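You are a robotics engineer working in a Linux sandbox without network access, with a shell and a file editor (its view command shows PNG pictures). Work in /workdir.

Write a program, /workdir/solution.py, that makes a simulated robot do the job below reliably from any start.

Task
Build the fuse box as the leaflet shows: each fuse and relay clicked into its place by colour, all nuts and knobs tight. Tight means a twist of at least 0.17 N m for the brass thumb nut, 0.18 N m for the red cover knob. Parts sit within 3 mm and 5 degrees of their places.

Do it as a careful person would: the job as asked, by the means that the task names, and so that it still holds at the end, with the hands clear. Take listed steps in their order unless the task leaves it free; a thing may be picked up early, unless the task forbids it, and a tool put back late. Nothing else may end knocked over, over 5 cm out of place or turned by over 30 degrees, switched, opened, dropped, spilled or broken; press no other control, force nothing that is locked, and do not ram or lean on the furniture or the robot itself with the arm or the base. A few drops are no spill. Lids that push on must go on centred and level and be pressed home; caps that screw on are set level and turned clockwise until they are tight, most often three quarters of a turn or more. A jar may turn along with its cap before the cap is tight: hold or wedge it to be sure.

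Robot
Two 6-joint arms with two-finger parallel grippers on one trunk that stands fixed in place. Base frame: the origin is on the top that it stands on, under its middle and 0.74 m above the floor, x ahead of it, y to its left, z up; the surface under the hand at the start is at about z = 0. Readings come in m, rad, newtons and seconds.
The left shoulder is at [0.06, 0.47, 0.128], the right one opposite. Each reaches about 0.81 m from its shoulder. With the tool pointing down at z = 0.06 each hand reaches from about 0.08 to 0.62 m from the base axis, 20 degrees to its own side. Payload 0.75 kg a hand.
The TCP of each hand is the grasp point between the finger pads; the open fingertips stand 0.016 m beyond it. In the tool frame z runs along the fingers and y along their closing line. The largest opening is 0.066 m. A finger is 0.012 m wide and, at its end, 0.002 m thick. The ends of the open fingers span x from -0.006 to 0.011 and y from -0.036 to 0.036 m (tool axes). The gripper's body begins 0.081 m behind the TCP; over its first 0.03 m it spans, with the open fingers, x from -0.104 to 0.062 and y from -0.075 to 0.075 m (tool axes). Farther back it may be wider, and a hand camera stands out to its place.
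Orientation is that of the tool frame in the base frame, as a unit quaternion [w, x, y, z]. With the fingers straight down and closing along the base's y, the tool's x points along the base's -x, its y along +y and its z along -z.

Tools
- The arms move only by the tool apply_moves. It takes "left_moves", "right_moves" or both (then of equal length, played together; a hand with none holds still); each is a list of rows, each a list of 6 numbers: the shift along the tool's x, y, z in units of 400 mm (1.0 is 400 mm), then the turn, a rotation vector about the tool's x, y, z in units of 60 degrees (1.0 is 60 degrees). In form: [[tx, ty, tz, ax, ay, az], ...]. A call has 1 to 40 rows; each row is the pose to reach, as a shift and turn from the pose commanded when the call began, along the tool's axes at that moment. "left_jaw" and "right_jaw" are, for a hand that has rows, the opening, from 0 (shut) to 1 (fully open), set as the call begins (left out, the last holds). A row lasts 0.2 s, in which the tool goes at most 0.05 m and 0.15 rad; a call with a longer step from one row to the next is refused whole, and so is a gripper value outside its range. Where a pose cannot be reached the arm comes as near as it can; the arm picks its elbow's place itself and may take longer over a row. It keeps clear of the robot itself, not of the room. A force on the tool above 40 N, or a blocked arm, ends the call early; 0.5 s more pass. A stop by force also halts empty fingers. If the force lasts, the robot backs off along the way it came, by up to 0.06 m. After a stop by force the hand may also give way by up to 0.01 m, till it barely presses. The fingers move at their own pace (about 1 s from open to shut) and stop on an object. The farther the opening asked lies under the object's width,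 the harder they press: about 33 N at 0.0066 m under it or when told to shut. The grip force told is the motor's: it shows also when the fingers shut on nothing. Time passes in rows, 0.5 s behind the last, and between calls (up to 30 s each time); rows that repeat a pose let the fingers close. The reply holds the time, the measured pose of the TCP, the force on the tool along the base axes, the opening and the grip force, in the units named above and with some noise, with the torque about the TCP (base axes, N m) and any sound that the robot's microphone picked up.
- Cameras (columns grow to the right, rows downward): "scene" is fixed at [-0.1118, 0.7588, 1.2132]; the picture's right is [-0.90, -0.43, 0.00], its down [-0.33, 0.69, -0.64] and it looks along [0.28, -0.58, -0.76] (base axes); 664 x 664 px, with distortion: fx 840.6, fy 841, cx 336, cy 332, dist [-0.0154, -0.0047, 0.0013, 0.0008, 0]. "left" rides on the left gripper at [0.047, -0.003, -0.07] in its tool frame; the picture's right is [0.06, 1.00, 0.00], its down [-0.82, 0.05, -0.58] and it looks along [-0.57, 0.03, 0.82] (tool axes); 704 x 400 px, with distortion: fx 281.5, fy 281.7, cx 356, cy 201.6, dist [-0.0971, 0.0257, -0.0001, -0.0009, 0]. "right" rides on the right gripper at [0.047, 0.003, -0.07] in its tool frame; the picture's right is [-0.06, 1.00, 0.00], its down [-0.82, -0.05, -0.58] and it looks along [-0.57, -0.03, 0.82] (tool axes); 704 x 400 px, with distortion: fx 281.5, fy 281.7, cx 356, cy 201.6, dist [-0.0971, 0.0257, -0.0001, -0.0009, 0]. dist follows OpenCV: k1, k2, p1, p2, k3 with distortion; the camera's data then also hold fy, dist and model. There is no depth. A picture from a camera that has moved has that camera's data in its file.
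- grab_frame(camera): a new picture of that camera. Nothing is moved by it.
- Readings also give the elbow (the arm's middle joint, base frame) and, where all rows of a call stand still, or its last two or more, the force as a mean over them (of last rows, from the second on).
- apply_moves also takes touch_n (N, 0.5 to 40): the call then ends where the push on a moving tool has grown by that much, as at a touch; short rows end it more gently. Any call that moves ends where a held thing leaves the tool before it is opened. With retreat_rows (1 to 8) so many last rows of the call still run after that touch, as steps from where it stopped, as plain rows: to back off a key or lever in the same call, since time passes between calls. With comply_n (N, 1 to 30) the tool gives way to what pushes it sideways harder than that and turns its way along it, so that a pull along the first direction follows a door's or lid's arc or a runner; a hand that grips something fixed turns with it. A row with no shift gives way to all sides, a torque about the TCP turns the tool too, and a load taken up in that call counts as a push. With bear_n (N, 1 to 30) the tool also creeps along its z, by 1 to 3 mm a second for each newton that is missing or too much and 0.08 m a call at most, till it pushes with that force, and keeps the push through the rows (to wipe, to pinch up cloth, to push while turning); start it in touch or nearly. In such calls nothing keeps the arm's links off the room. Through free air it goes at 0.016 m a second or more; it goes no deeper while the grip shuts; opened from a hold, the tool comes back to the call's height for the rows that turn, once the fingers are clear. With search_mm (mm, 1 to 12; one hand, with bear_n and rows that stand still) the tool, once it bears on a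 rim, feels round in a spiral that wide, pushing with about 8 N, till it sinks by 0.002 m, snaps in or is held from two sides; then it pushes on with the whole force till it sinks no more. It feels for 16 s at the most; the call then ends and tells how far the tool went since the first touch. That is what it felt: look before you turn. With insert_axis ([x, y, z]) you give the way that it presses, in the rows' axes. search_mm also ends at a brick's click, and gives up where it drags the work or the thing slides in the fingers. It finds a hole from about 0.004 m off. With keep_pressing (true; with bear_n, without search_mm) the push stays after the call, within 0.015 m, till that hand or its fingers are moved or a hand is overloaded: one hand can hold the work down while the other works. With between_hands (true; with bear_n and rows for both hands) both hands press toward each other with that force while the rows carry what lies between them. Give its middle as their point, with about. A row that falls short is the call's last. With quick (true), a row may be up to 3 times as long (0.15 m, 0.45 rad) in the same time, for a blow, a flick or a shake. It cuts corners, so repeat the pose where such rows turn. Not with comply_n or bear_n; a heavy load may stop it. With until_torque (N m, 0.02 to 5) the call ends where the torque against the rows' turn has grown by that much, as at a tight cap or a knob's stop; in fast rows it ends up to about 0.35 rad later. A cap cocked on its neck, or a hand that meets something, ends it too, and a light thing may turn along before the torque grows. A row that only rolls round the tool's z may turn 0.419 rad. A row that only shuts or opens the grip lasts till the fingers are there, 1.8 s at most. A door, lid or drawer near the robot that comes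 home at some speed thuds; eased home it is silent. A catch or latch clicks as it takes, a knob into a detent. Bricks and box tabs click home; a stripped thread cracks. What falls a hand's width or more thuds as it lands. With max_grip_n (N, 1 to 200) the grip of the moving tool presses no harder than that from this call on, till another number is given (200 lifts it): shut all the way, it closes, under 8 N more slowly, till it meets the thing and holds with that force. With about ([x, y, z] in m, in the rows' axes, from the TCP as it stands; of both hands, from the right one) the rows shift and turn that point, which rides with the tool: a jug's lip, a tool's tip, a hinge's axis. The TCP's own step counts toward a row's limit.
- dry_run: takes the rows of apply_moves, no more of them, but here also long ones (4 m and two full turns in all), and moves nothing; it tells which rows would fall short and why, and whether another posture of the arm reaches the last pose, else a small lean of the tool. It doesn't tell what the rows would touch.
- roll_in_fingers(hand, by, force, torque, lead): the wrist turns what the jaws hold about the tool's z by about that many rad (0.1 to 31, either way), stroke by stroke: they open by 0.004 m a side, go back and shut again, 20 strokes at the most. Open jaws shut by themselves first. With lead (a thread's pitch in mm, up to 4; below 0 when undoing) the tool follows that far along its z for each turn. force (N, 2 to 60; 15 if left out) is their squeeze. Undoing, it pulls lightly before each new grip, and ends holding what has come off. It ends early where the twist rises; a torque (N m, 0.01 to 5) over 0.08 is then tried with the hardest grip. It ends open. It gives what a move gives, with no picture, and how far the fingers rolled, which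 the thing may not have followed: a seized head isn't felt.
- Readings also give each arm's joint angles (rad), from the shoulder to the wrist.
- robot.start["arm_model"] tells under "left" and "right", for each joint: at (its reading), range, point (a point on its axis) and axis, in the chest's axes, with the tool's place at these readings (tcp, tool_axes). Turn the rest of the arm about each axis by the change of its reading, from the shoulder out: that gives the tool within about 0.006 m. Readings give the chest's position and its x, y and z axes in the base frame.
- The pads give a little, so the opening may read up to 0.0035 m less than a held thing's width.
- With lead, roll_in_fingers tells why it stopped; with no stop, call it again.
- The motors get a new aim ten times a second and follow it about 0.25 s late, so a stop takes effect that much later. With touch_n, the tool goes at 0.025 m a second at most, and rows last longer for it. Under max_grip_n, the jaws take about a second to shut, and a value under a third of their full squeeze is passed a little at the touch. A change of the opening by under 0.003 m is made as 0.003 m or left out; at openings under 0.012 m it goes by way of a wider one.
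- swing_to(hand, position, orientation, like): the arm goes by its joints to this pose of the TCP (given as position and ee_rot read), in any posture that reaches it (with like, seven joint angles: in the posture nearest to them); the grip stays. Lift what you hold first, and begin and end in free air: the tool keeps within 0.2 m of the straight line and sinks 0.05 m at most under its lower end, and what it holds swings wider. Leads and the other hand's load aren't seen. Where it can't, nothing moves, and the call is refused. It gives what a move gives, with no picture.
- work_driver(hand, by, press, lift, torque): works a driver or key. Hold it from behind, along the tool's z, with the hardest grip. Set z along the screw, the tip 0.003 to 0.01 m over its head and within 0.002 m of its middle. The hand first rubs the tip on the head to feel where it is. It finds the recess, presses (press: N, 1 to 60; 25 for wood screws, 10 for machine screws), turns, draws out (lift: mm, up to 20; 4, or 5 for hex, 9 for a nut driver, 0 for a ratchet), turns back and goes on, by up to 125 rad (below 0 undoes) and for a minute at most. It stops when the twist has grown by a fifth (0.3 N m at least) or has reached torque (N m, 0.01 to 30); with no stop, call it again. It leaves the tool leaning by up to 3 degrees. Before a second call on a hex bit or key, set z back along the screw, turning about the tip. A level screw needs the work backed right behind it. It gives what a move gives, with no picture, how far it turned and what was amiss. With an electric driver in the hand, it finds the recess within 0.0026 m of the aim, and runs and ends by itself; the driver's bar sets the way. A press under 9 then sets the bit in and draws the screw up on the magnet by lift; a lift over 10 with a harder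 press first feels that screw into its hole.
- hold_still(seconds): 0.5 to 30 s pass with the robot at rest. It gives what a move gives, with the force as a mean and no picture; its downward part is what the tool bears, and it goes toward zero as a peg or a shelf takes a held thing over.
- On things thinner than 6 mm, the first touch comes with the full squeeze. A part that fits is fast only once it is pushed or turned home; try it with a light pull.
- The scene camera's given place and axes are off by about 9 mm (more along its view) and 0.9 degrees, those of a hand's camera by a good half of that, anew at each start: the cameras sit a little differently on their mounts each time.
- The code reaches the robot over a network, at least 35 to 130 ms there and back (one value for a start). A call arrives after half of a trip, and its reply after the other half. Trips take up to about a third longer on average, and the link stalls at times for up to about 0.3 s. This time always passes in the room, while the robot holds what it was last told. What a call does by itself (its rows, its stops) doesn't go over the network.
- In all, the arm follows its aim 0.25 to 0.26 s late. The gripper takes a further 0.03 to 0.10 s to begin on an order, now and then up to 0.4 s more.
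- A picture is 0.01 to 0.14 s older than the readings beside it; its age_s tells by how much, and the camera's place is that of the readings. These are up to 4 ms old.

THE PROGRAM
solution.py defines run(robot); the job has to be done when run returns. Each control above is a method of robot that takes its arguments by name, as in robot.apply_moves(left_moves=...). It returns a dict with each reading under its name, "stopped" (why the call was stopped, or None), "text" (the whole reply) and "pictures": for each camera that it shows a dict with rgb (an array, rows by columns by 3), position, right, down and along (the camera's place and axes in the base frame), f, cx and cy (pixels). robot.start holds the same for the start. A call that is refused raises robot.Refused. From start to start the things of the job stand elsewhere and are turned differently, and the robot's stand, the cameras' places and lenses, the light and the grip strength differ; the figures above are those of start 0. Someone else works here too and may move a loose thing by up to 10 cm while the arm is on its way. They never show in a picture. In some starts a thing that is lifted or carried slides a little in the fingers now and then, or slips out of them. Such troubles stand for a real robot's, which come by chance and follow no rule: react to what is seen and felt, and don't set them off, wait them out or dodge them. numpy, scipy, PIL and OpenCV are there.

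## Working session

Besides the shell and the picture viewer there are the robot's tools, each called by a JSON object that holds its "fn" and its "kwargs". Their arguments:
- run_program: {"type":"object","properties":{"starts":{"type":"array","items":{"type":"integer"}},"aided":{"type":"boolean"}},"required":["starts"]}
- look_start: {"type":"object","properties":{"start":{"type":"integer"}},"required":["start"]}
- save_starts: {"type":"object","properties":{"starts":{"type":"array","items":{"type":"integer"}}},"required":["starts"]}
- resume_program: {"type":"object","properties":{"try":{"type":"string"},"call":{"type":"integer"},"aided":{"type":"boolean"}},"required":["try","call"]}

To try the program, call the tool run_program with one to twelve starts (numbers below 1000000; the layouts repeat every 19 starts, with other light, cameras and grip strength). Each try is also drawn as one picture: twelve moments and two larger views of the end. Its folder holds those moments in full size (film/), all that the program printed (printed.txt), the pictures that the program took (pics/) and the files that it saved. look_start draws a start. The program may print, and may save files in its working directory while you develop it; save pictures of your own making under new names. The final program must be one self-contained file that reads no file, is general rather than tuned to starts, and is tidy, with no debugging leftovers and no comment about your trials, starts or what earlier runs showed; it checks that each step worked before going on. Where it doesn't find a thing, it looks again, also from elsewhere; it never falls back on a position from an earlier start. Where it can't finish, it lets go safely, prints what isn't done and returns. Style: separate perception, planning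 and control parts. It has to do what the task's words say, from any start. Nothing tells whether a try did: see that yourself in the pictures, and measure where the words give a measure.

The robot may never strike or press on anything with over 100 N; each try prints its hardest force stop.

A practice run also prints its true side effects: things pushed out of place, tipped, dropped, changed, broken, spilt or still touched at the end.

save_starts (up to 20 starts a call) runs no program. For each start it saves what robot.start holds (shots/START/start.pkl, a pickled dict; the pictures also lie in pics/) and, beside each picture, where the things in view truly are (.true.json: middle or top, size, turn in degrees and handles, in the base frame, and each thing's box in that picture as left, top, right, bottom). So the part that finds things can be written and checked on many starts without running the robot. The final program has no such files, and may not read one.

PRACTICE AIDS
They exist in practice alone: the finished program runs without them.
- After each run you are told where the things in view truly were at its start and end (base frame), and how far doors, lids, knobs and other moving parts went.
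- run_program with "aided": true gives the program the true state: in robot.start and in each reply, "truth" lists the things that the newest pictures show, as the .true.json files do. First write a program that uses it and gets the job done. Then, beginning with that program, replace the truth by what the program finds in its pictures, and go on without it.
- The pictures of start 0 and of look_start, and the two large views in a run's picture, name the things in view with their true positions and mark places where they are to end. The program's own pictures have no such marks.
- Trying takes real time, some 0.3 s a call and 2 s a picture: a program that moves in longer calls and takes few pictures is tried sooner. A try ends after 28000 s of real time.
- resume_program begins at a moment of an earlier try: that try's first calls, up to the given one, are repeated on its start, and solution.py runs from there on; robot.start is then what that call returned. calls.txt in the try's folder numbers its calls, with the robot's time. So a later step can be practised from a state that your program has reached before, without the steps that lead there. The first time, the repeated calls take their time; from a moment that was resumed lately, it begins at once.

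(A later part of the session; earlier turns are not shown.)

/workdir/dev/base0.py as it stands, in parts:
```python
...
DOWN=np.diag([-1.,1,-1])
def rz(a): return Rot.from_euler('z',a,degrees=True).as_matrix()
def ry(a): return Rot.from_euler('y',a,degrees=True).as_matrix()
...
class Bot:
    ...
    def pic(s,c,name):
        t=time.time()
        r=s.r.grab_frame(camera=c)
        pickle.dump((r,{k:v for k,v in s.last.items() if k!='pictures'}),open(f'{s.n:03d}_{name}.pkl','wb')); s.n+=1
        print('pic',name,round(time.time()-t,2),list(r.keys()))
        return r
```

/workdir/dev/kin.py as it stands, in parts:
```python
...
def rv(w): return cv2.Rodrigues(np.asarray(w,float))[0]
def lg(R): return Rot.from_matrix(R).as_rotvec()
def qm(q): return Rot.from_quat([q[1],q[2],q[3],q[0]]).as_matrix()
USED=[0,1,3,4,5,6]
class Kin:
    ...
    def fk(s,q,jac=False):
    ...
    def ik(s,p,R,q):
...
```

```bash
cd /workdir
cat dev/kin.py dev/base0.py > solution.py; cat >> solution.py <<'EOF'
import sys
def quat(R):
    q=Rot.from_matrix(R).as_quat(); return [float(q[3]),float(q[0]),float(q[1]),float(q[2])]
def run(robot):
    sys.stdout=open('log.txt','w',buffering=1)
    b=Bot(robot)
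    T={t['name']:t for t in robot.start['truth']}
    cmd={}
    log=[]
    def swing(h,p,R):
        b.last=robot.swing_to(hand=h,position=list(map(float,p)),orientation=quat(R)); cmd[h]=(np.array(p),R)
    def to(h,p,R,hold=0,**kw):
        p0,R0=cmd[h]; p=np.array(p)
        d=R0.T@(p-p0); w=lg(R0.T@R)
        n=int(max(1,np.ceil(np.linalg.norm(d)/0.035),np.ceil(np.linalg.norm(w)/0.13)))
        rows=[list(np.r_[d*k/n/0.4,w*k/n/np.radians(60)]) for k in list(range(1,n+1))+[n]*hold]
        b.last=robot.apply_moves(**{h+'_moves':rows},**kw); cmd[h]=(p,R)
        if b.last['stopped']: print('STOP',b.last['stopped'],p)
        log.append((h,p,R,{k:v for k,v in b.last.items() if k not in('truth','text')}))
    swing('left',[0.33,0.35,0.2],DOWN)
    h='right'
    K=Kin(robot.start['arm_model'][h])
    swing(h,[0.36,-0.55,0.15],DOWN)
    q0=K.ik(*cmd[h],np.array(b.last['right_joint angles'])[USED])
    seq=list(np.arange(0,0.0201,0.002))+list(np.arange(0.018,-0.0201,-0.002))+list(np.arange(-0.018,0.01,0.002))+[0.008,0.008,0.06,0.06,0.06,0,0,0,-0.1,-0.1,0,0,0.01,0.02,0.03,0.02,0.01,0,-0.01]
    for a in seq:
        to(h,*K.fk(q0+a*np.array([1,1,-1,1,1,1])))
    pickle.dump((log,q0,seq),open('log.pkl','wb'))
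    to(h,[0.3,-0.6,0.12],ry(20)@DOWN)
    for j in (1,0.6,0.3,0):
        to(h,*cmd[h],hold=2,right_jaw=j); b.pic(h,'jawR')
    to(h,[0.3,-0.5,0.16],DOWN,right_jaw=1)
    t=T['fuse box body']; Rb=rz(t['yaw']); c=np.array(t['centre'])*[1,1,0]-Rb@[0,0.034,0]
    for x,y,z,yaw,tilt in [(0,-.03,.17,0,25),(0,0.03,.15,0,25),(0,-0.03,.11,0,0),(0,-0.01,.07,0,0),(-0.03,0.02,.06,0,0),(0.0,0.04,.06,0,10),(-0.03,0.02,.11,0,0),(-0.08,0.02,.11,0,0),(0.08,0.02,.11,0,0),(0.09,0.04,.11,0,20),(0.09,-0.05,.11,0,-20),(0.1,0,.11,-50,0),(0.05,0,.12,45,0),(0.05,0,.11,90,0),(-0.03,0,.11,90,0),(-0.1,0,.11,90,0),(0.05,-0.02,.12,140,0)]:
        to(h,c+Rb@[x,y,z],rz(t['yaw']+90+yaw)@ry(tilt)@DOWN,hold=1); b.pic(h,'box')
    c=np.array(T['grey power relay']['centre'])*[1,1,0]+[-0.035,0.029,0]
    for x,y,z,yaw,tilt in [(0,0,.16,90,20),(0,0,.14,0,25),(-0.03,0,.1,0,0),(-0.03,0.05,.07,0,0),(-0.03,-0.05,.07,0,0),(0.04,-0.05,.075,0,0),(0.04,0.05,.075,0,0),(0.0,0.07,.08,90,0),(0.0,-0.03,.08,90,0),(0.0,-0.03,.09,-60,0)]:
        to(h,c+[x,y,z],rz(yaw)@ry(tilt)@DOWN,hold=1); b.pic(h,'rack')
    to(h,[0.3,-0.5,0.16],DOWN)
    h='left'
    c=np.array([0.38,T['main fuse']['centre'][1]+0.09,0])
    for x,y,z,yaw,tilt in [(0.03,0,.14,0,20),(0.01,-0.05,.06,0,0),(0.01,0.05,.06,0,0),(0.0,0.0,.06,-45,0),(0.02,-0.08,.06,-45,0),(0,-0.09,.05,-90,0),(0,-0.06,.045,-90,-20),(0,0.02,.05,-90,-20),(0,-0.1,.15,-90,10)]:
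        to(h,c+[x,y,z],rz(yaw)@ry(tilt)@DOWN,hold=1); b.pic(h,'tray')
    t=T['clear cover']; Rb=rz(t['yaw']); c=np.array(t['centre'])*[1,1,0]
    for x,y,z,yaw,tilt in [(0.1,0,.1,-90,0),(0.02,0,.1,-90,0),(0.05,0,.18,-90,20),(0.0,0.02,.12,-45,0),(0,0.05,.15,0,25),(0,0.01,.11,0,0),(0.1,0.03,.09,0,0),(-0.1,0.03,.09,0,0),(0,-0.02,.09,0,-25)]:
        to(h,c+Rb@[x,y,z],rz(t['yaw']+90+yaw)@ry(tilt)@DOWN,hold=1); b.pic(h,'cover')
    to(h,[0.45,0.36,0.14],rz(-20)@ry(20)@DOWN)
    to(h,[0.52,0.33,0.06],rz(-20)@ry(20)@DOWN)
    for j in (1,0.6,0.3,0):
        to(h,*cmd[h],hold=2,left_jaw=j); b.pic(h,'jawL')
    pickle.dump(log,open('log2.pkl','wb'))
EOF
```

```text
(no output)
```

{"fn": "run_program", "kwargs": {"starts": [1,16], "aided": true}}

```text
start 1: the program ran to its end; ended at 176 s after 177 calls; force stops 0; side effects: none; picture: runs/004_start1/film.png
truly, at the start (base frame, m): fuse box body middle [0.247, -0.114, 0.039], turned -93.0 degrees; main fuse middle [0.375, 0.067, 0.014], turned -90.0 degrees; flat washer middle [0.368, 0.134, 0.007], turned -88.0 degrees; flat washer middle [0.404, 0.127, 0.012], turned -87.0 degrees; clear cover middle [0.151, 0.178, 0.026], turned -103.0 degrees; red blade fuse middle [0.225, -0.492, 0.022], turned -90.0 degrees; yellow blade fuse middle [0.225, -0.352, 0.022], turned -90.0 degrees; green blade fuse middle [0.225, -0.548, 0.022], turned -90.0 degrees; orange blade fuse middle [0.225, -0.408, 0.022], turned -90.0 degrees; yellow blade fuse middle [0.225, -0.436, 0.022], turned -90.0 degrees; red blade fuse middle [0.225, -0.38, 0.022], turned -90.0 degrees; orange blade fuse middle [0.225, -0.52, 0.022], turned -90.0 degrees; green blade fuse middle [0.225, -0.464, 0.022], turned -90.0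 degrees; grey power relay middle [0.295, -0.479, 0.024], turned -90.0 degrees; blue power relay middle [0.295, -0.363, 0.024], turned -90.0 degrees; blue power relay middle [0.295, -0.537, 0.024], turned -90.0 degrees
truly, at the end (base frame, m): fuse box body middle [0.247, -0.114, 0.039], turned -93.0 degrees; main fuse middle [0.375, 0.067, 0.014], turned -90.0 degrees; flat washer middle [0.368, 0.134, 0.007], turned -88.0 degrees; flat washer middle [0.402, 0.139, 0.007], turned -85.0 degrees; clear cover middle [0.151, 0.178, 0.026], turned -103.0 degrees; red blade fuse middle [0.225, -0.492, 0.022], turned -90.0 degrees; yellow blade fuse middle [0.225, -0.352, 0.022], turned -90.0 degrees; green blade fuse middle [0.225, -0.548, 0.022], turned -90.0 degrees; orange blade fuse middle [0.225, -0.408, 0.022], turned -90.0 degrees; yellow blade fuse middle [0.225, -0.436, 0.022], turned -90.0 degrees; red blade fuse middle [0.225, -0.38, 0.022], turned -90.0 degrees; orange blade fuse middle [0.225, -0.52, 0.022], turned -90.0 degrees; green blade fuse middle [0.225, -0.464, 0.022], turned -90.0 degrees; grey power relay middle [0.295, -0.479, 0.024], turned -90.0 degrees; blue power relay middle [0.295, -0.363, 0.024], turned -90.0 degrees; blue power relay middle [0.295, -0.537, 0.024], turned -90.0 degrees

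start 16: the program ran to its end; ended at 161 s after 177 calls; force stops 1, the hardest at 49 N; side effects: none; picture: runs/004_start16/film.png
truly, at the start (base frame, m): fuse box body middle [0.31, -0.124, 0.039], turned -83.0 degrees; main fuse middle [0.377, 0.073, 0.014], turned -87.0 degrees; flat washer middle [0.35, 0.129, 0.007], turned -84.0 degrees; flat washer middle [0.408, 0.13, 0.007], turned -95.0 degrees; clear cover middle [0.172, 0.186, 0.026], turned -107.0 degrees; red blade fuse middle [0.225, -0.492, 0.022], turned -90.0 degrees; yellow blade fuse middle [0.225, -0.352, 0.022], turned -90.0 degrees; green blade fuse middle [0.225, -0.548, 0.022], turned -90.0 degrees; orange blade fuse middle [0.225, -0.408, 0.022], turned -90.0 degrees; yellow blade fuse middle [0.225, -0.436, 0.022], turned -90.0 degrees; red blade fuse middle [0.225, -0.38, 0.022], turned -90.0 degrees; orange blade fuse middle [0.225, -0.52, 0.022], turned -90.0 degrees; green blade fuse middle [0.225, -0.464, 0.022], turned -90.0 degrees; grey power relay middle [0.295, -0.479, 0.024], turned -90.0 degrees; blue power relay middle [0.295, -0.363, 0.024], turned -90.0 degrees; blue power relay middle [0.295, -0.537, 0.024], turned -90.0 degrees
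truly, at the end (base frame, m): fuse box body middle [0.31, -0.124, 0.039], turned -83.0 degrees; main fuse middle [0.373, 0.1, 0.014], turned -91.0 degrees; flat washer middle [0.35, 0.129, 0.007], turned -84.0 degrees; flat washer middle [0.408, 0.13, 0.007], turned -95.0 degrees; clear cover middle [0.147, 0.176, 0.026], turned -108.0 degrees; red blade fuse middle [0.225, -0.492, 0.022], turned -90.0 degrees; green blade fuse middle [0.225, -0.548, 0.022], turned -90.0 degrees; orange blade fuse middle [0.225, -0.408, 0.022], turned -90.0 degrees; yellow blade fuse middle [0.225, -0.436, 0.022], turned -90.0 degrees; red blade fuse middle [0.225, -0.38, 0.022], turned -90.0 degrees; orange blade fuse middle [0.225, -0.52, 0.022], turned -90.0 degrees; green blade fuse middle [0.225, -0.464, 0.022], turned -90.0 degrees; grey power relay middle [0.295, -0.479, 0.024], turned -90.0 degrees; blue power relay middle [0.295, -0.363, 0.024], turned -90.0 degrees; blue power relay middle [0.295, -0.537, 0.024], turned -90.0 degrees; white power relay middle [0.295, -0.421, 0.024], turned -90.0 degrees
```

```bash
cd /workdir; ls runs; grep STOP runs/004*/log.txt; python3 -c "
import sys; sys.path.insert(0,'dev')
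from kin import *
import pickle,glob
np.set_printoptions(precision=1,suppress=True,linewidth=170)
for s in (1,16):
  d=pickle.load(open(f'shots/{s}/start.pkl','rb'))
  K=Kin(d['arm_model']['right'])
  log,q0,seq=pickle.load(open(f'runs/004_start{s}/log.pkl','rb'))
  for k,((h,p,R,l),a) in enumerate(zip(log,seq)):
    q=np.array(l['right_joint angles'])[USED]
    J=K.fk(q,True)[2]
    if s==1 or k%3==0: print(int(round(a*1000)),np.round((q-q0)*1000*[1,1,-1,1,1,1]-a*1000).astype(int), (J.T@np.r_[l['right_contact_force'],l['right_moment']]) if k%3==0 else '')
"
```

```text
002_start0
003_start0
003_start3
004_start1
004_start16
runs/004_start16/log.txt:STOP stopped in row 3 (left hand): the force on the tool passed its limit at 49 N (the readings are from after the stop); the commanded pose is now the measured one [0.38  0.183 0.05 ]
0 [ 4  1 -2 -2  3  3] [-0.3 -0.9 -0.9 -0.1  0.1  0. ]
2 [ 2  1 -4  0  1 -3] 
4 [-1  0 -6 -2 -2 -5] 
6 [-3  0 -8 -3 -4 -7] [-0.2 -0.8 -0.3 -0.2  0.4 -0. ]
8 [ -4   0 -10  -1  -6   0] 
10 [ -2   1 -12  -3  -8   0] 
12 [ -4   1 -14   0  -5  -2] [ 0.2  0.3  1.8  0.   0.8 -0. ]
14 [ -6  -1 -15  -2  -5  -4] 
16 [ -5   2 -15   0  -4  -5] 
18 [ -5   0 -13  -1  -2  -5] [-0.1  0.4  2.1 -0.1  1.  -0. ]
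20 [ -5   2 -14  -3  -4  -5] 
18 [ -3   4 -12  -1  -2  -3] 
16 [ -1   6 -10   1   0  -1] [ 0.   0.5  1.7 -0.1  0.6 -0. ]
14 [ 1  8 -8  2  0  1] 
12 [ 1 10 -6  2  2  3] 
10 [ 1 12 -4  4  4  3] [-0.   0.4  0.4  0.1  0.1  0.1]
8 [-2 14 -2  6  6  0] 
6 [ 0 16  0  1  3 -2] 
4 [ 2 18  2  3  5  0] [-0.  -0.2 -1.6  0.1 -0.9  0. ]
2 [ 2 20  3  5  5  2] 
0 [ 3 20 -1  0  2  3] 
-2 [ 3 22 -2  2  2  5] [-0.3  0.3 -1.5 -0.1 -1.1  0. ]
-4 [ 1 24  0  4  4  5] 
-6 [ 3 24  2  1  6  2] 
-8 [ 4 19 -3  3  3  2] [ 0.3  0.2 -2.   0.2 -1.2  0. ]
-10 [ 2 21 -1  5  5  2] 
-12 [ 4 23  1  0  5  4] 
-14 [ 4 24  1  2  5  6] [-0.1  0.2 -2.   0.  -1.4  0. ]
-16 [ 1 19 -4  4  4  3] 
-18 [ 1 21 -2  6  6  3] 
-20 [ 2 23  0  1  6  0] [ 0.3  0.2 -2.   0.3 -1.2  0.1]
-18 [ 0 21 -4 -1  2 -2] 
-16 [-2 17 -6 -1  0 -4] 
-14 [-3 15 -8 -3 -2 -6] [-0.1  0.1 -1.8 -0.2 -1.3 -0. ]
-12 [ -1  13 -10  -5  -4  -3] 
-10 [ -3  11 -12   0  -4  -5] 
-8 [ -3   9 -14  -2  -4  -7] [ 0.2  0.6  0.6 -0.  -0.1 -0. ]
-6 [ -4   7 -14  -3   1   0] 
-4 [ -2   5 -12  -5  -1   1] 
-2 [ -1   3 -14  -7  -2   3] [-0.1  0.2  1.9 -0.1  1.  -0.1]
0 [ -1   3 -15  -2  -4   1] 
2 [ -3   2 -17  -4  -6   1] 
4 [ -1   2 -15  -6  -6   0] [-0.1  0.1  1.9 -0.1  1.  -0. ]
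6 [ -2   4 -12  -3  -1   0] 
8 [  0   3 -12  -5  -1  -2] 
8 [  0   3 -10  -5  -1  -2] [-0.1  0.2  1.7 -0.1  0.8 -0. ]
8 [  0   3 -10  -5   1   0] 
60 [ -3   0 -17  -2  -8  -7] 
60 [ -3   2 -15  -1  -6  -7] [ 0.1  0.3  1.9 -0.2  0.9 -0. ]
60 [ -3   2 -15  -1  -6  -7] 
0 [ 3 25  3  3  7  8] 
0 [ 3 24  1  3  7  8] [ 0.1 -0.1 -2.1  0.1 -1.2 -0. ]
0 [ 3 24  1  3  5  8] 
-100 [ 3 21  2  4  7  3] 
-100 [ 3 17 -2  2  6  1] [ 0.2 -0.1 -1.7  0.1 -0.8  0. ]
0 [ -1  -3 -18  -7  -4  -4] 
0 [ -1   3 -15   0   0  -4] 
10 [ -2   1 -12  -5  -1  -7] [ 0.1  0.3  1.8  0.   0.8 -0. ]
20 [ -2   0 -15  -8  -3   0] 
30 [ -5  -1 -18  -4  -8  -8] 
20 [ 2 14 -5  1  2  2] [ 0.1  0.4 -0.5  0.1 -0.4  0. ]
10 [ 1 24  5  2 11  3] 
0 [-1 24  3  5  7 -4] 
-10 [ 4 23  4  0  8  2] [ 0.1  0.  -2.3  0.1 -1.3  0. ]
0 [ 4  3 -1 -5  0  8] [ 0.3 -0.9 -1.3  0.1 -0.1 -0. ]
6 [-2  2 -8 -3 -6 -2] [-0.3 -0.6 -0.5 -0.3  0.1 -0. ]
12 [ -1   5 -13  -2   0  -2] [ 0.2  0.8  2.9  0.   1.2 -0. ]
18 [ -1   0 -15  -8  -4  -3] [-0.5  0.5  2.2 -0.4  1.  -0. ]
16 [  4   6 -10  -4   1   9] [-0.   0.4  1.1 -0.1  0.3  0. ]
10 [ 1 12 -4  2  7 -4] [ 0.   0.1 -0.1  0.   0.   0. ]
4 [ 2 18  2  6  5 -1] [-0.3 -0.5 -2.3 -0.1 -1.1  0. ]
-2 [ 3 22  3  2  5  5] [-0.2  0.2 -1.8 -0.1 -1.3  0. ]
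-8 [ 2 23  4 -2  6  4] [ 0.  -0.1 -2.5  0.1 -1.4  0. ]
-14 [-1 24  1  4  5  3] [ 0.2 -0.2 -2.4  0.2 -1.3  0. ]
-20 [ 2 23  2  1  6  0] [ 0.   0.1 -2.   0.  -1.2 -0. ]
-14 [ 3 17 -6 -5 -2 -1] [-0.1  0.4 -1.2 -0.1 -1.  -0. ]
-8 [  0  11 -12  -4  -6  -3] [-0.1  0.2  0.2 -0.1 -0.  -0. ]
-2 [  1   6 -13  -7  -2   3] [-0.3  0.4  2.3 -0.2  1.1  0. ]
4 [ -1   2 -17  -2  -4  -1] [ 0.1  0.2  2.  -0.   1.1  0. ]
8 [  0   3 -16  -5  -5  -2] [-0.1  0.5  2.3 -0.1  1.   0. ]
60 [  0   7 -14  -6  -4  -1] [ 0.1  0.4  2.3 -0.1  1.1  0. ]
0 [ 3 22  1  2  2  1] [-0.1  0.2 -2.  -0.  -1.3  0. ]
-100 [ 1 21  3  1  6  0] [ 0.2 -0.1 -2.1  0.1 -1.2  0. ]
10 [ -4   0 -16  -3  -1  -6] [-0.3  0.6  2.2 -0.3  0.9 -0. ]
20 [-2 16 -5  4  4 -3] [0.  0.2 0.1 0.1 0.2 0. ]
-10 [ 4 25  4  1  5  6] [ 0.1  0.1 -2.2  0.1 -1.4  0. ]
```

```bash
cd /workdir
cat > dev/pk.py <<'EOF'
import sys, cv2, numpy as np, pickle
out,cols,scale=sys.argv[1],int(sys.argv[2]),float(sys.argv[3])
ims=[]
for f in sys.argv[4:]:
    r,l=pickle.load(open(f,'rb'))
    im=list(r['pictures'].values())[0]['rgb'][::-1,::-1,::-1].copy()
    im=cv2.resize(im,None,fx=scale,fy=scale,interpolation=cv2.INTER_CUBIC if scale>1 else cv2.INTER_AREA)
    cv2.putText(im,f.split('/')[-1],(5,15),0,0.5,(0,255,255),1)
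    ims.append(im)
while len(ims)%cols: ims.append(np.zeros_like(ims[0]))
cv2.imwrite(out,np.vstack([np.hstack(ims[k:k+cols]) for k in range(0,len(ims),cols)]))
EOF
python3 dev/pk.py tmp/a.png 3 0.8 runs/004_start16/*tray.pkl runs/004_start16/*cover.pkl
```

```text
(no output)
```

View /workdir/tmp/a.png

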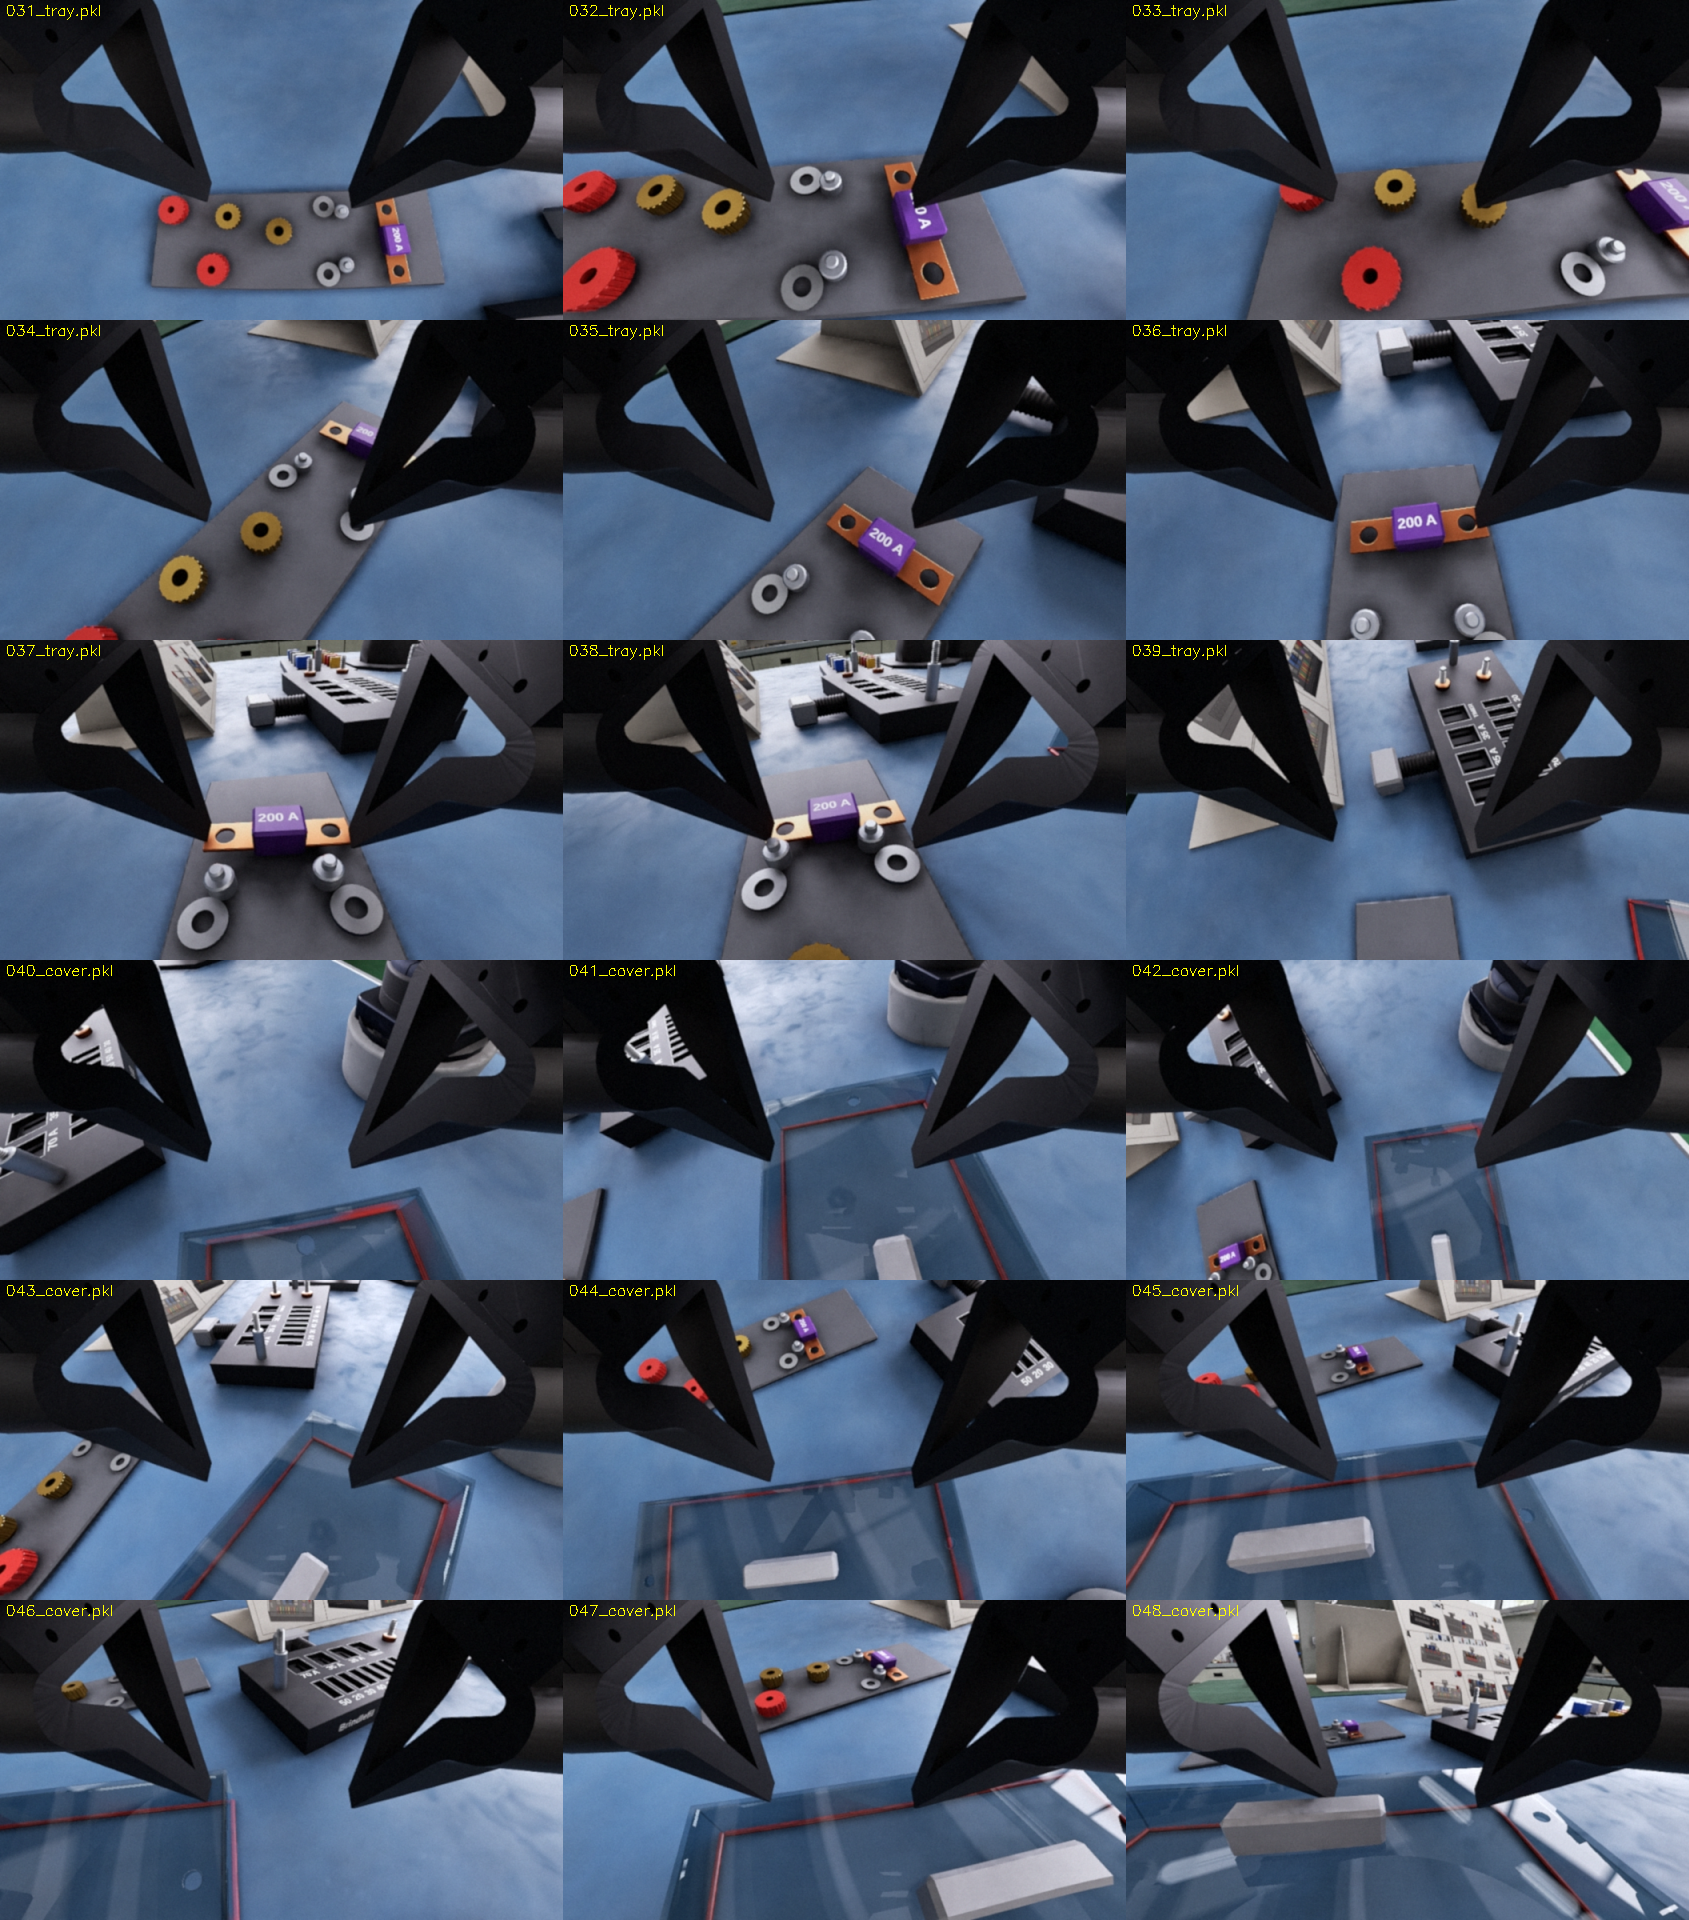

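```bash
cd /workdir; python3 dev/pk.py tmp/a.png 3 0.8 runs/004_start16/*box.pkl runs/004_start16/021_rack.pkl
```

```text
(no output)
```

View /workdir/tmp/a.png

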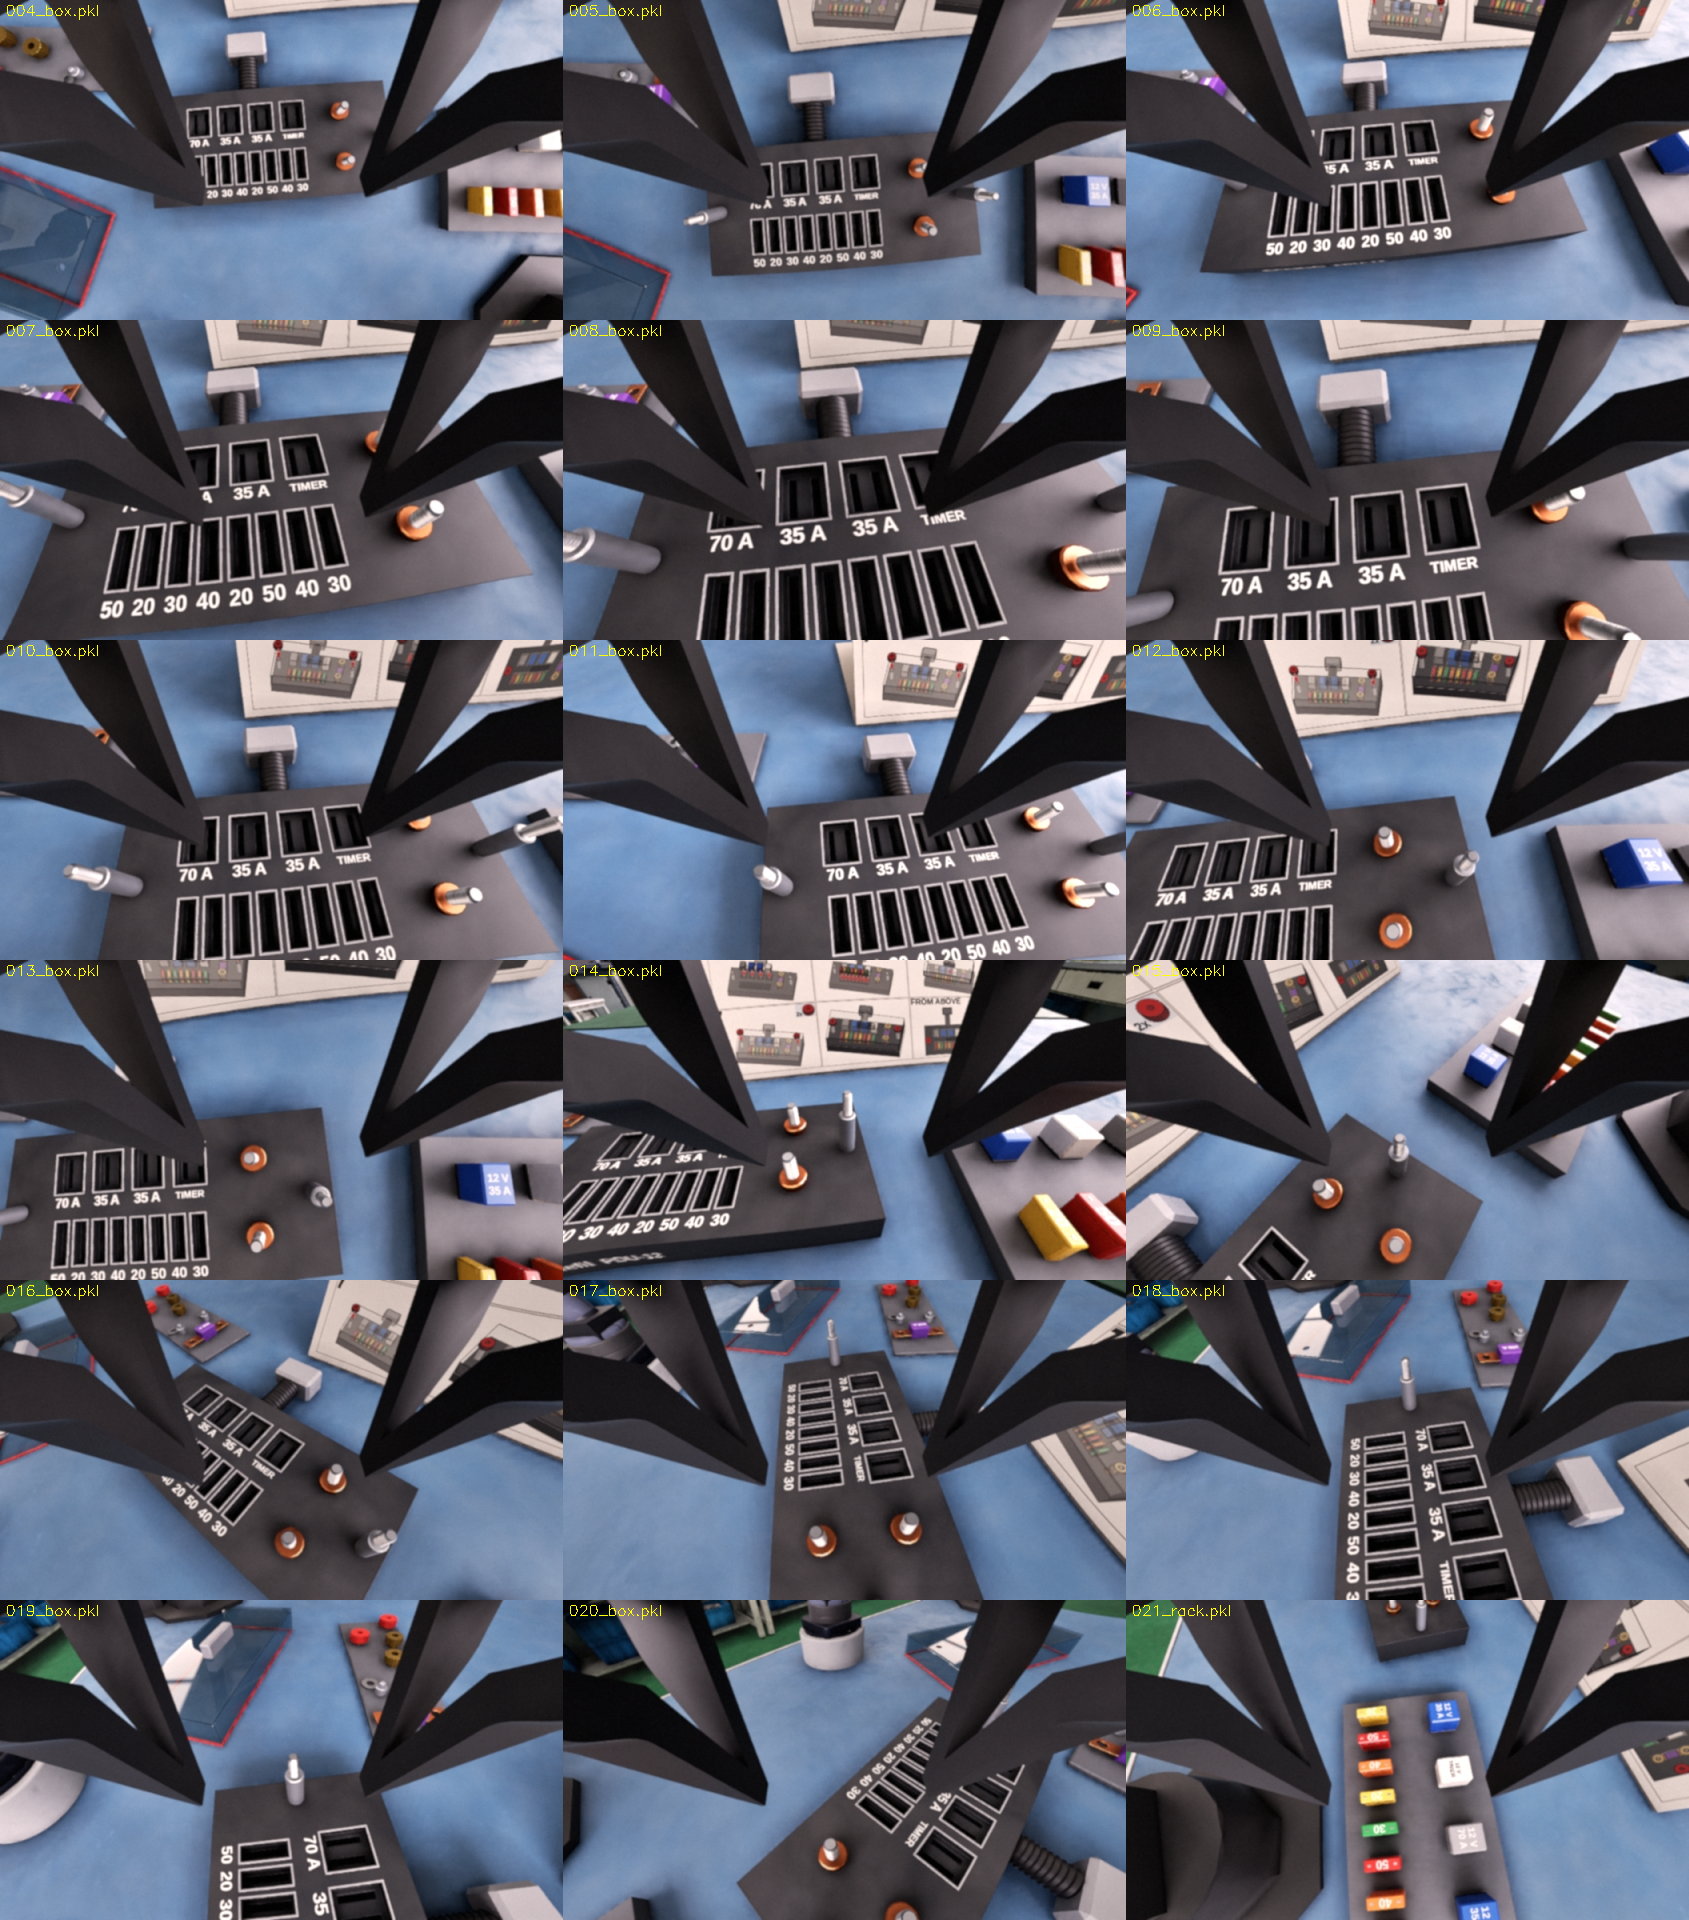

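```bash
cd /workdir; cat > dev/vis0.py <<'EOF'
import sys; sys.path.insert(0,'/workdir/dev')
from kin import *
import pickle,glob,json
np.set_printoptions(precision=2,suppress=True,linewidth=170)
def rz(a): return Rot.from_euler('z',a,degrees=True).as_matrix()
def T4(R,p):
    T=np.eye(4);T[:3,:3]=R;T[:3,3]=p;return T
def inv(T): return T4(T[:3,:3].T,-T[:3,:3].T@T[:3,3])
def ap(T,P): return np.asarray(P)@T[:3,:3].T+T[:3,3]
def dT(x): return T4(rv(x[3:6]),x[:3])
def un(T): return np.r_[T[:3,3],lg(T[:3,:3])]
class V:
    def __init__(s,f=None,c=None,l=None,h=None):
        if f:
            r,l=pickle.load(open(f,'rb')); (h,c),=r['pictures'].items(); s.truth=r.get('truth')
        s.f=f; s.l=l; s.h=h; s.c=c; s.rgb=c['rgb']; s.g=cv2.cvtColor(s.rgb,cv2.COLOR_RGB2GRAY).astype(np.float32)
        s.T=T4(Rot.from_matrix(np.c_[c['right'],c['down'],c['along']]).as_matrix(),c['position'])
        s.K=np.array([[c['f'],0,c['cx']],[0,c['fy'],c['cy']],[0,0,1]]); s.d=np.array(c['dist'],float)
        if h!='scene':
            s.q=np.array(l[h+'_joint angles'])[USED]; s.tool=T4(qm(l[h+'_ee_rot']),l[h+'_position']); s.w=l[h+'_width']
    def proj(s,P,K=None,d=None):
        K=s.K if K is None else K; k1,k2,p1,p2=(s.d if d is None else d)[:4]
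        x=P[...,0]/P[...,2];y=P[...,1]/P[...,2];r=x*x+y*y;m=1+k1*r+k2*r*r
        return np.stack([K[0,0]*(x*m+2*p1*x*y+p2*(r+2*x*x))+K[0,2],K[1,1]*(y*m+p1*(r+2*y*y)+2*p2*x*y)+K[1,2]],-1)
    def ray(s,uv):
        n=cv2.undistortPointsIter(np.asarray(uv,float).reshape(-1,1,2),s.K,s.d,None,None,(3,40,1e-9)).reshape(-1,2)
        return np.c_[n,np.ones(len(n))]
    def ortho(s,Tco,x0,x1,y0,y1,z,res,img=None):
        X,Y=np.meshgrid(np.arange(x0,x1,res),np.arange(y1,y0,-res))
        P=ap(Tco,np.stack([X,Y,X*0+z],-1)); uv=s.proj(P).astype(np.float32); uv[P[...,2]<0.01]=-10
        return cv2.remap(s.rgb if img is None else img,uv[...,0],uv[...,1],cv2.INTER_CUBIC)
    def onplane(s,Toc,uv,z):
        d=s.ray(uv)@Toc[:3,:3].T; o=Toc[:3,3]
        return o+d*((z-o[2])/d[:,2])[:,None]
def samp(img,uv):
    uv=uv.astype(np.float32); return cv2.remap(img,uv[...,0],uv[...,1],cv2.INTER_LINEAR,borderMode=cv2.BORDER_REPLICATE)
def boxT(s):
    t=[t for t in json.load(open(f'/workdir/shots/{s%19}/pics/000_scene.true.json'))['things'] if t['name']=='fuse box body'][0]
    Rb=rz(t['yaw']); return T4(Rb,np.array(t['centre'])*[1,1,0]-Rb@[0,0.034,0])
EOF
cat > dev/ba1.py <<'EOF'
from vis0 import *
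from scipy.optimize import least_squares
s=1
B=boxT(s); vs=[V(f) for f in sorted(glob.glob(f'/workdir/runs/004_start{s}/*box.pkl'))]
res=0.0004; H=0.03
sift=cv2.SIFT_create(contrastThreshold=0.03)
F=[]
for v in vs:
    v.Tco=inv(v.T)@B
    o=v.ortho(v.Tco,-0.125,0.06,-0.085,0.07,H,res)
    k,d=sift.detectAndCompute(cv2.cvtColor(o,cv2.COLOR_RGB2GRAY),None)
    P=np.array([[-0.125+a.pt[0]*res,0.07-a.pt[1]*res,H] for a in k])
    F.append((P,d,v.proj(ap(v.Tco,P))))
M=[]
for i in range(len(vs)):
    for j in range(i):
        D=np.linalg.norm(F[i][1][:,None]-F[j][1][None],axis=2)+1e4*(np.linalg.norm(F[i][0][:,None]-F[j][0][None],axis=2)>0.03)
        o=np.argsort(D,1); a=np.arange(len(D)); ok=(D[a,o[:,0]]<0.8*D[a,o[:,1]])&(D[a,o[:,0]]<300)
        a=a[ok];b=o[ok,0]
        if len(a)<15: continue
        Hm,m=cv2.findHomography(F[i][0][a,:2]*1000,F[j][0][b,:2]*1000,cv2.RANSAC,0.4)
        m=m.ravel()>0
        if m.sum()>=20: M.append((i,j,vs[i].ray(F[i][2][a[m]]),vs[j].ray(F[j][2][b[m]])))
print(len(M),[sum(1 for m in M if k in m[:2]) for k in range(len(vs))])
def poses(x): return [inv(v.Tco)@dT(x[6*k:6*k+6]) for k,v in enumerate(vs)]
def r(x):
    T=poses(x); out=[]
    for i,j,a,b in M:
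        d=a@T[i][:3,:3].T; P=T[i][:3,3]+d*((H-T[i][2,3])/d[:,2])[:,None]
        Q=ap(inv(T[j]),P); out.append(((Q/Q[:,2:]-b)[:,:2]*281).ravel())
    return np.r_[np.concatenate(out),x*np.tile([20,20,20,2,2,2],len(vs))]
o=least_squares(r,np.zeros(6*len(vs)),max_nfev=10)
o=least_squares(r,o.x,loss='cauchy',f_scale=0.3,max_nfev=20)
print(np.median(np.abs(o.fun)))
T=poses(o.x)
for k,v in enumerate(vs): print(k,(T[k][:3,3]-inv(v.Tco)[:3,3])*1000,np.degrees(lg(T[k][:3,:3]@v.Tco[:3,:3])))
pickle.dump(T,open('/workdir/tmp/ba1.pkl','wb'))
O=np.array([v.ortho(inv(T[k]),-0.15,0.15,-0.085,0.085,H,0.0002).astype(np.float32) for k,v in enumerate(vs) if k in(0,1,2,3,6,8,9,13,14)])
O[O.max(-1)==0]=np.nan
im=np.nanpercentile(O[:,::1,::1,1],60,axis=0) if 0 else np.nanmedian(O[...,1],axis=0)
cv2.imwrite('/workdir/tmp/a.png',np.nan_to_num(im))
EOF
cd dev; time python3 ba1.py 2>&1 | grep -v Warn
```

```text
  im=np.nanpercentile(O[:,::1,::1,1],60,axis=0) if 0 else np.nanmedian(O[...,1],axis=0)
[ WARN:0@15.024] global loadsave.cpp:1063 imwrite_ Unsupported depth image for selected encoder is fallbacked to CV_8U.
113 [15, 15, 15, 15, 14, 14, 14, 15, 14, 14, 13, 0, 14, 15, 15, 10, 14]
0.13746425382798833
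0 [ 0.65 -1.93 -0.49] [ 1.27 -0.62 -0.57]
1 [ 1.84 -0.99 -0.7 ] [ 1.25 -0.59 -0.54]
2 [ 1.45 -2.13 -0.53] [ 1.21 -0.1  -0.29]
3 [ 1.8  -2.16 -0.95] [ 1.16 -0.07 -0.2 ]
4 [ 1.51 -1.46 -1.28] [ 1.26 -0.2  -0.27]
5 [ 2.31  0.02 -1.47] [ 0.71 -0.39 -0.34]
6 [ 1.19 -1.28 -0.56] [ 1.18 -0.18 -0.34]
7 [-0.02 -0.62 -0.72] [ 1.   -0.22 -0.44]
8 [ 3.   -1.85 -0.09] [ 1.16 -0.29 -0.31]
9 [ 4.02 -0.01 -1.61] [ 0.71 -0.46 -0.39]
10 [ 2.22 -3.93  0.28] [ 0.97  0.17 -0.  ]
11 [0. 0. 0.] [0. 0. 0.]
12 [ 0.76  2.24 -0.21] [ 1.36  0.02 -0.3 ]
13 [-3.5   4.58  0.11] [ 1.19  0.22 -0.25]
14 [-4.58  4.58  0.11] [ 1.26  0.34 -0.32]
15 [-5.42  4.53 -0.21] [ 1.38  0.51 -0.42]
16 [-8.75  2.05  0.88] [ 1.11  0.27 -0.26]
real	0m15.409s
user	0m14.288s
sys	0m3.523s
```

View /workdir/tmp/a.png

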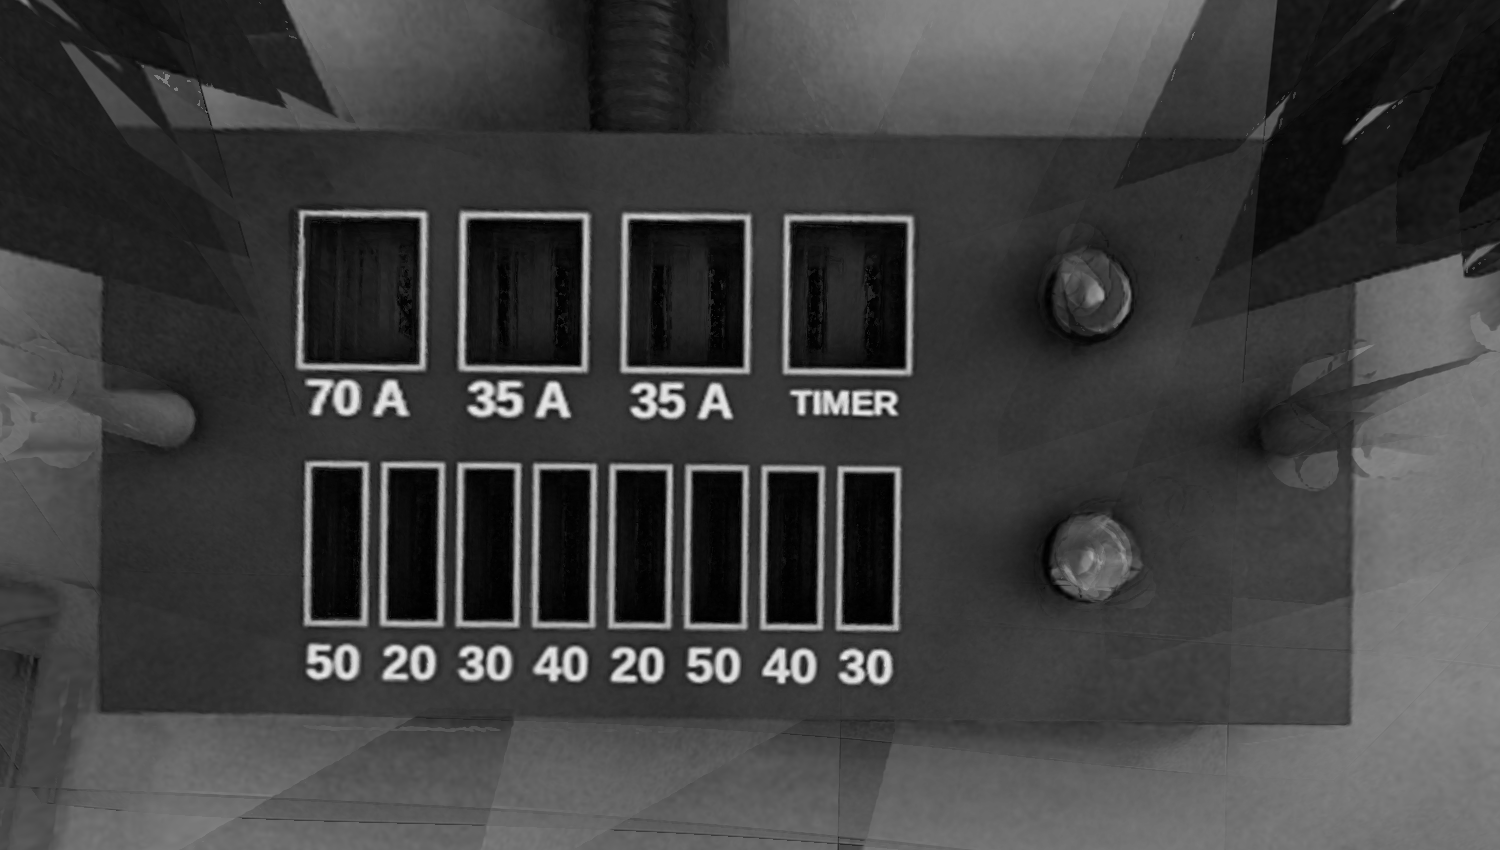

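```bash
cd /workdir
cd dev; python3 -c "
from vis0 import *
ims=[]
for f in sorted(glob.glob('../runs/004_start16/*jawL.pkl')):
    v=V(f); im=(255*(v.rgb[:,:,::-1]/255.)**0.5).astype(np.uint8)
    im=cv2.resize(im,None,fx=1.3,fy=1.3,interpolation=cv2.INTER_CUBIC); ims.append(im)
cv2.imwrite('../tmp/a.png',np.vstack([np.hstack(ims[:2]),np.hstack(ims[2:])]))
"
```

```text
(no output)
```

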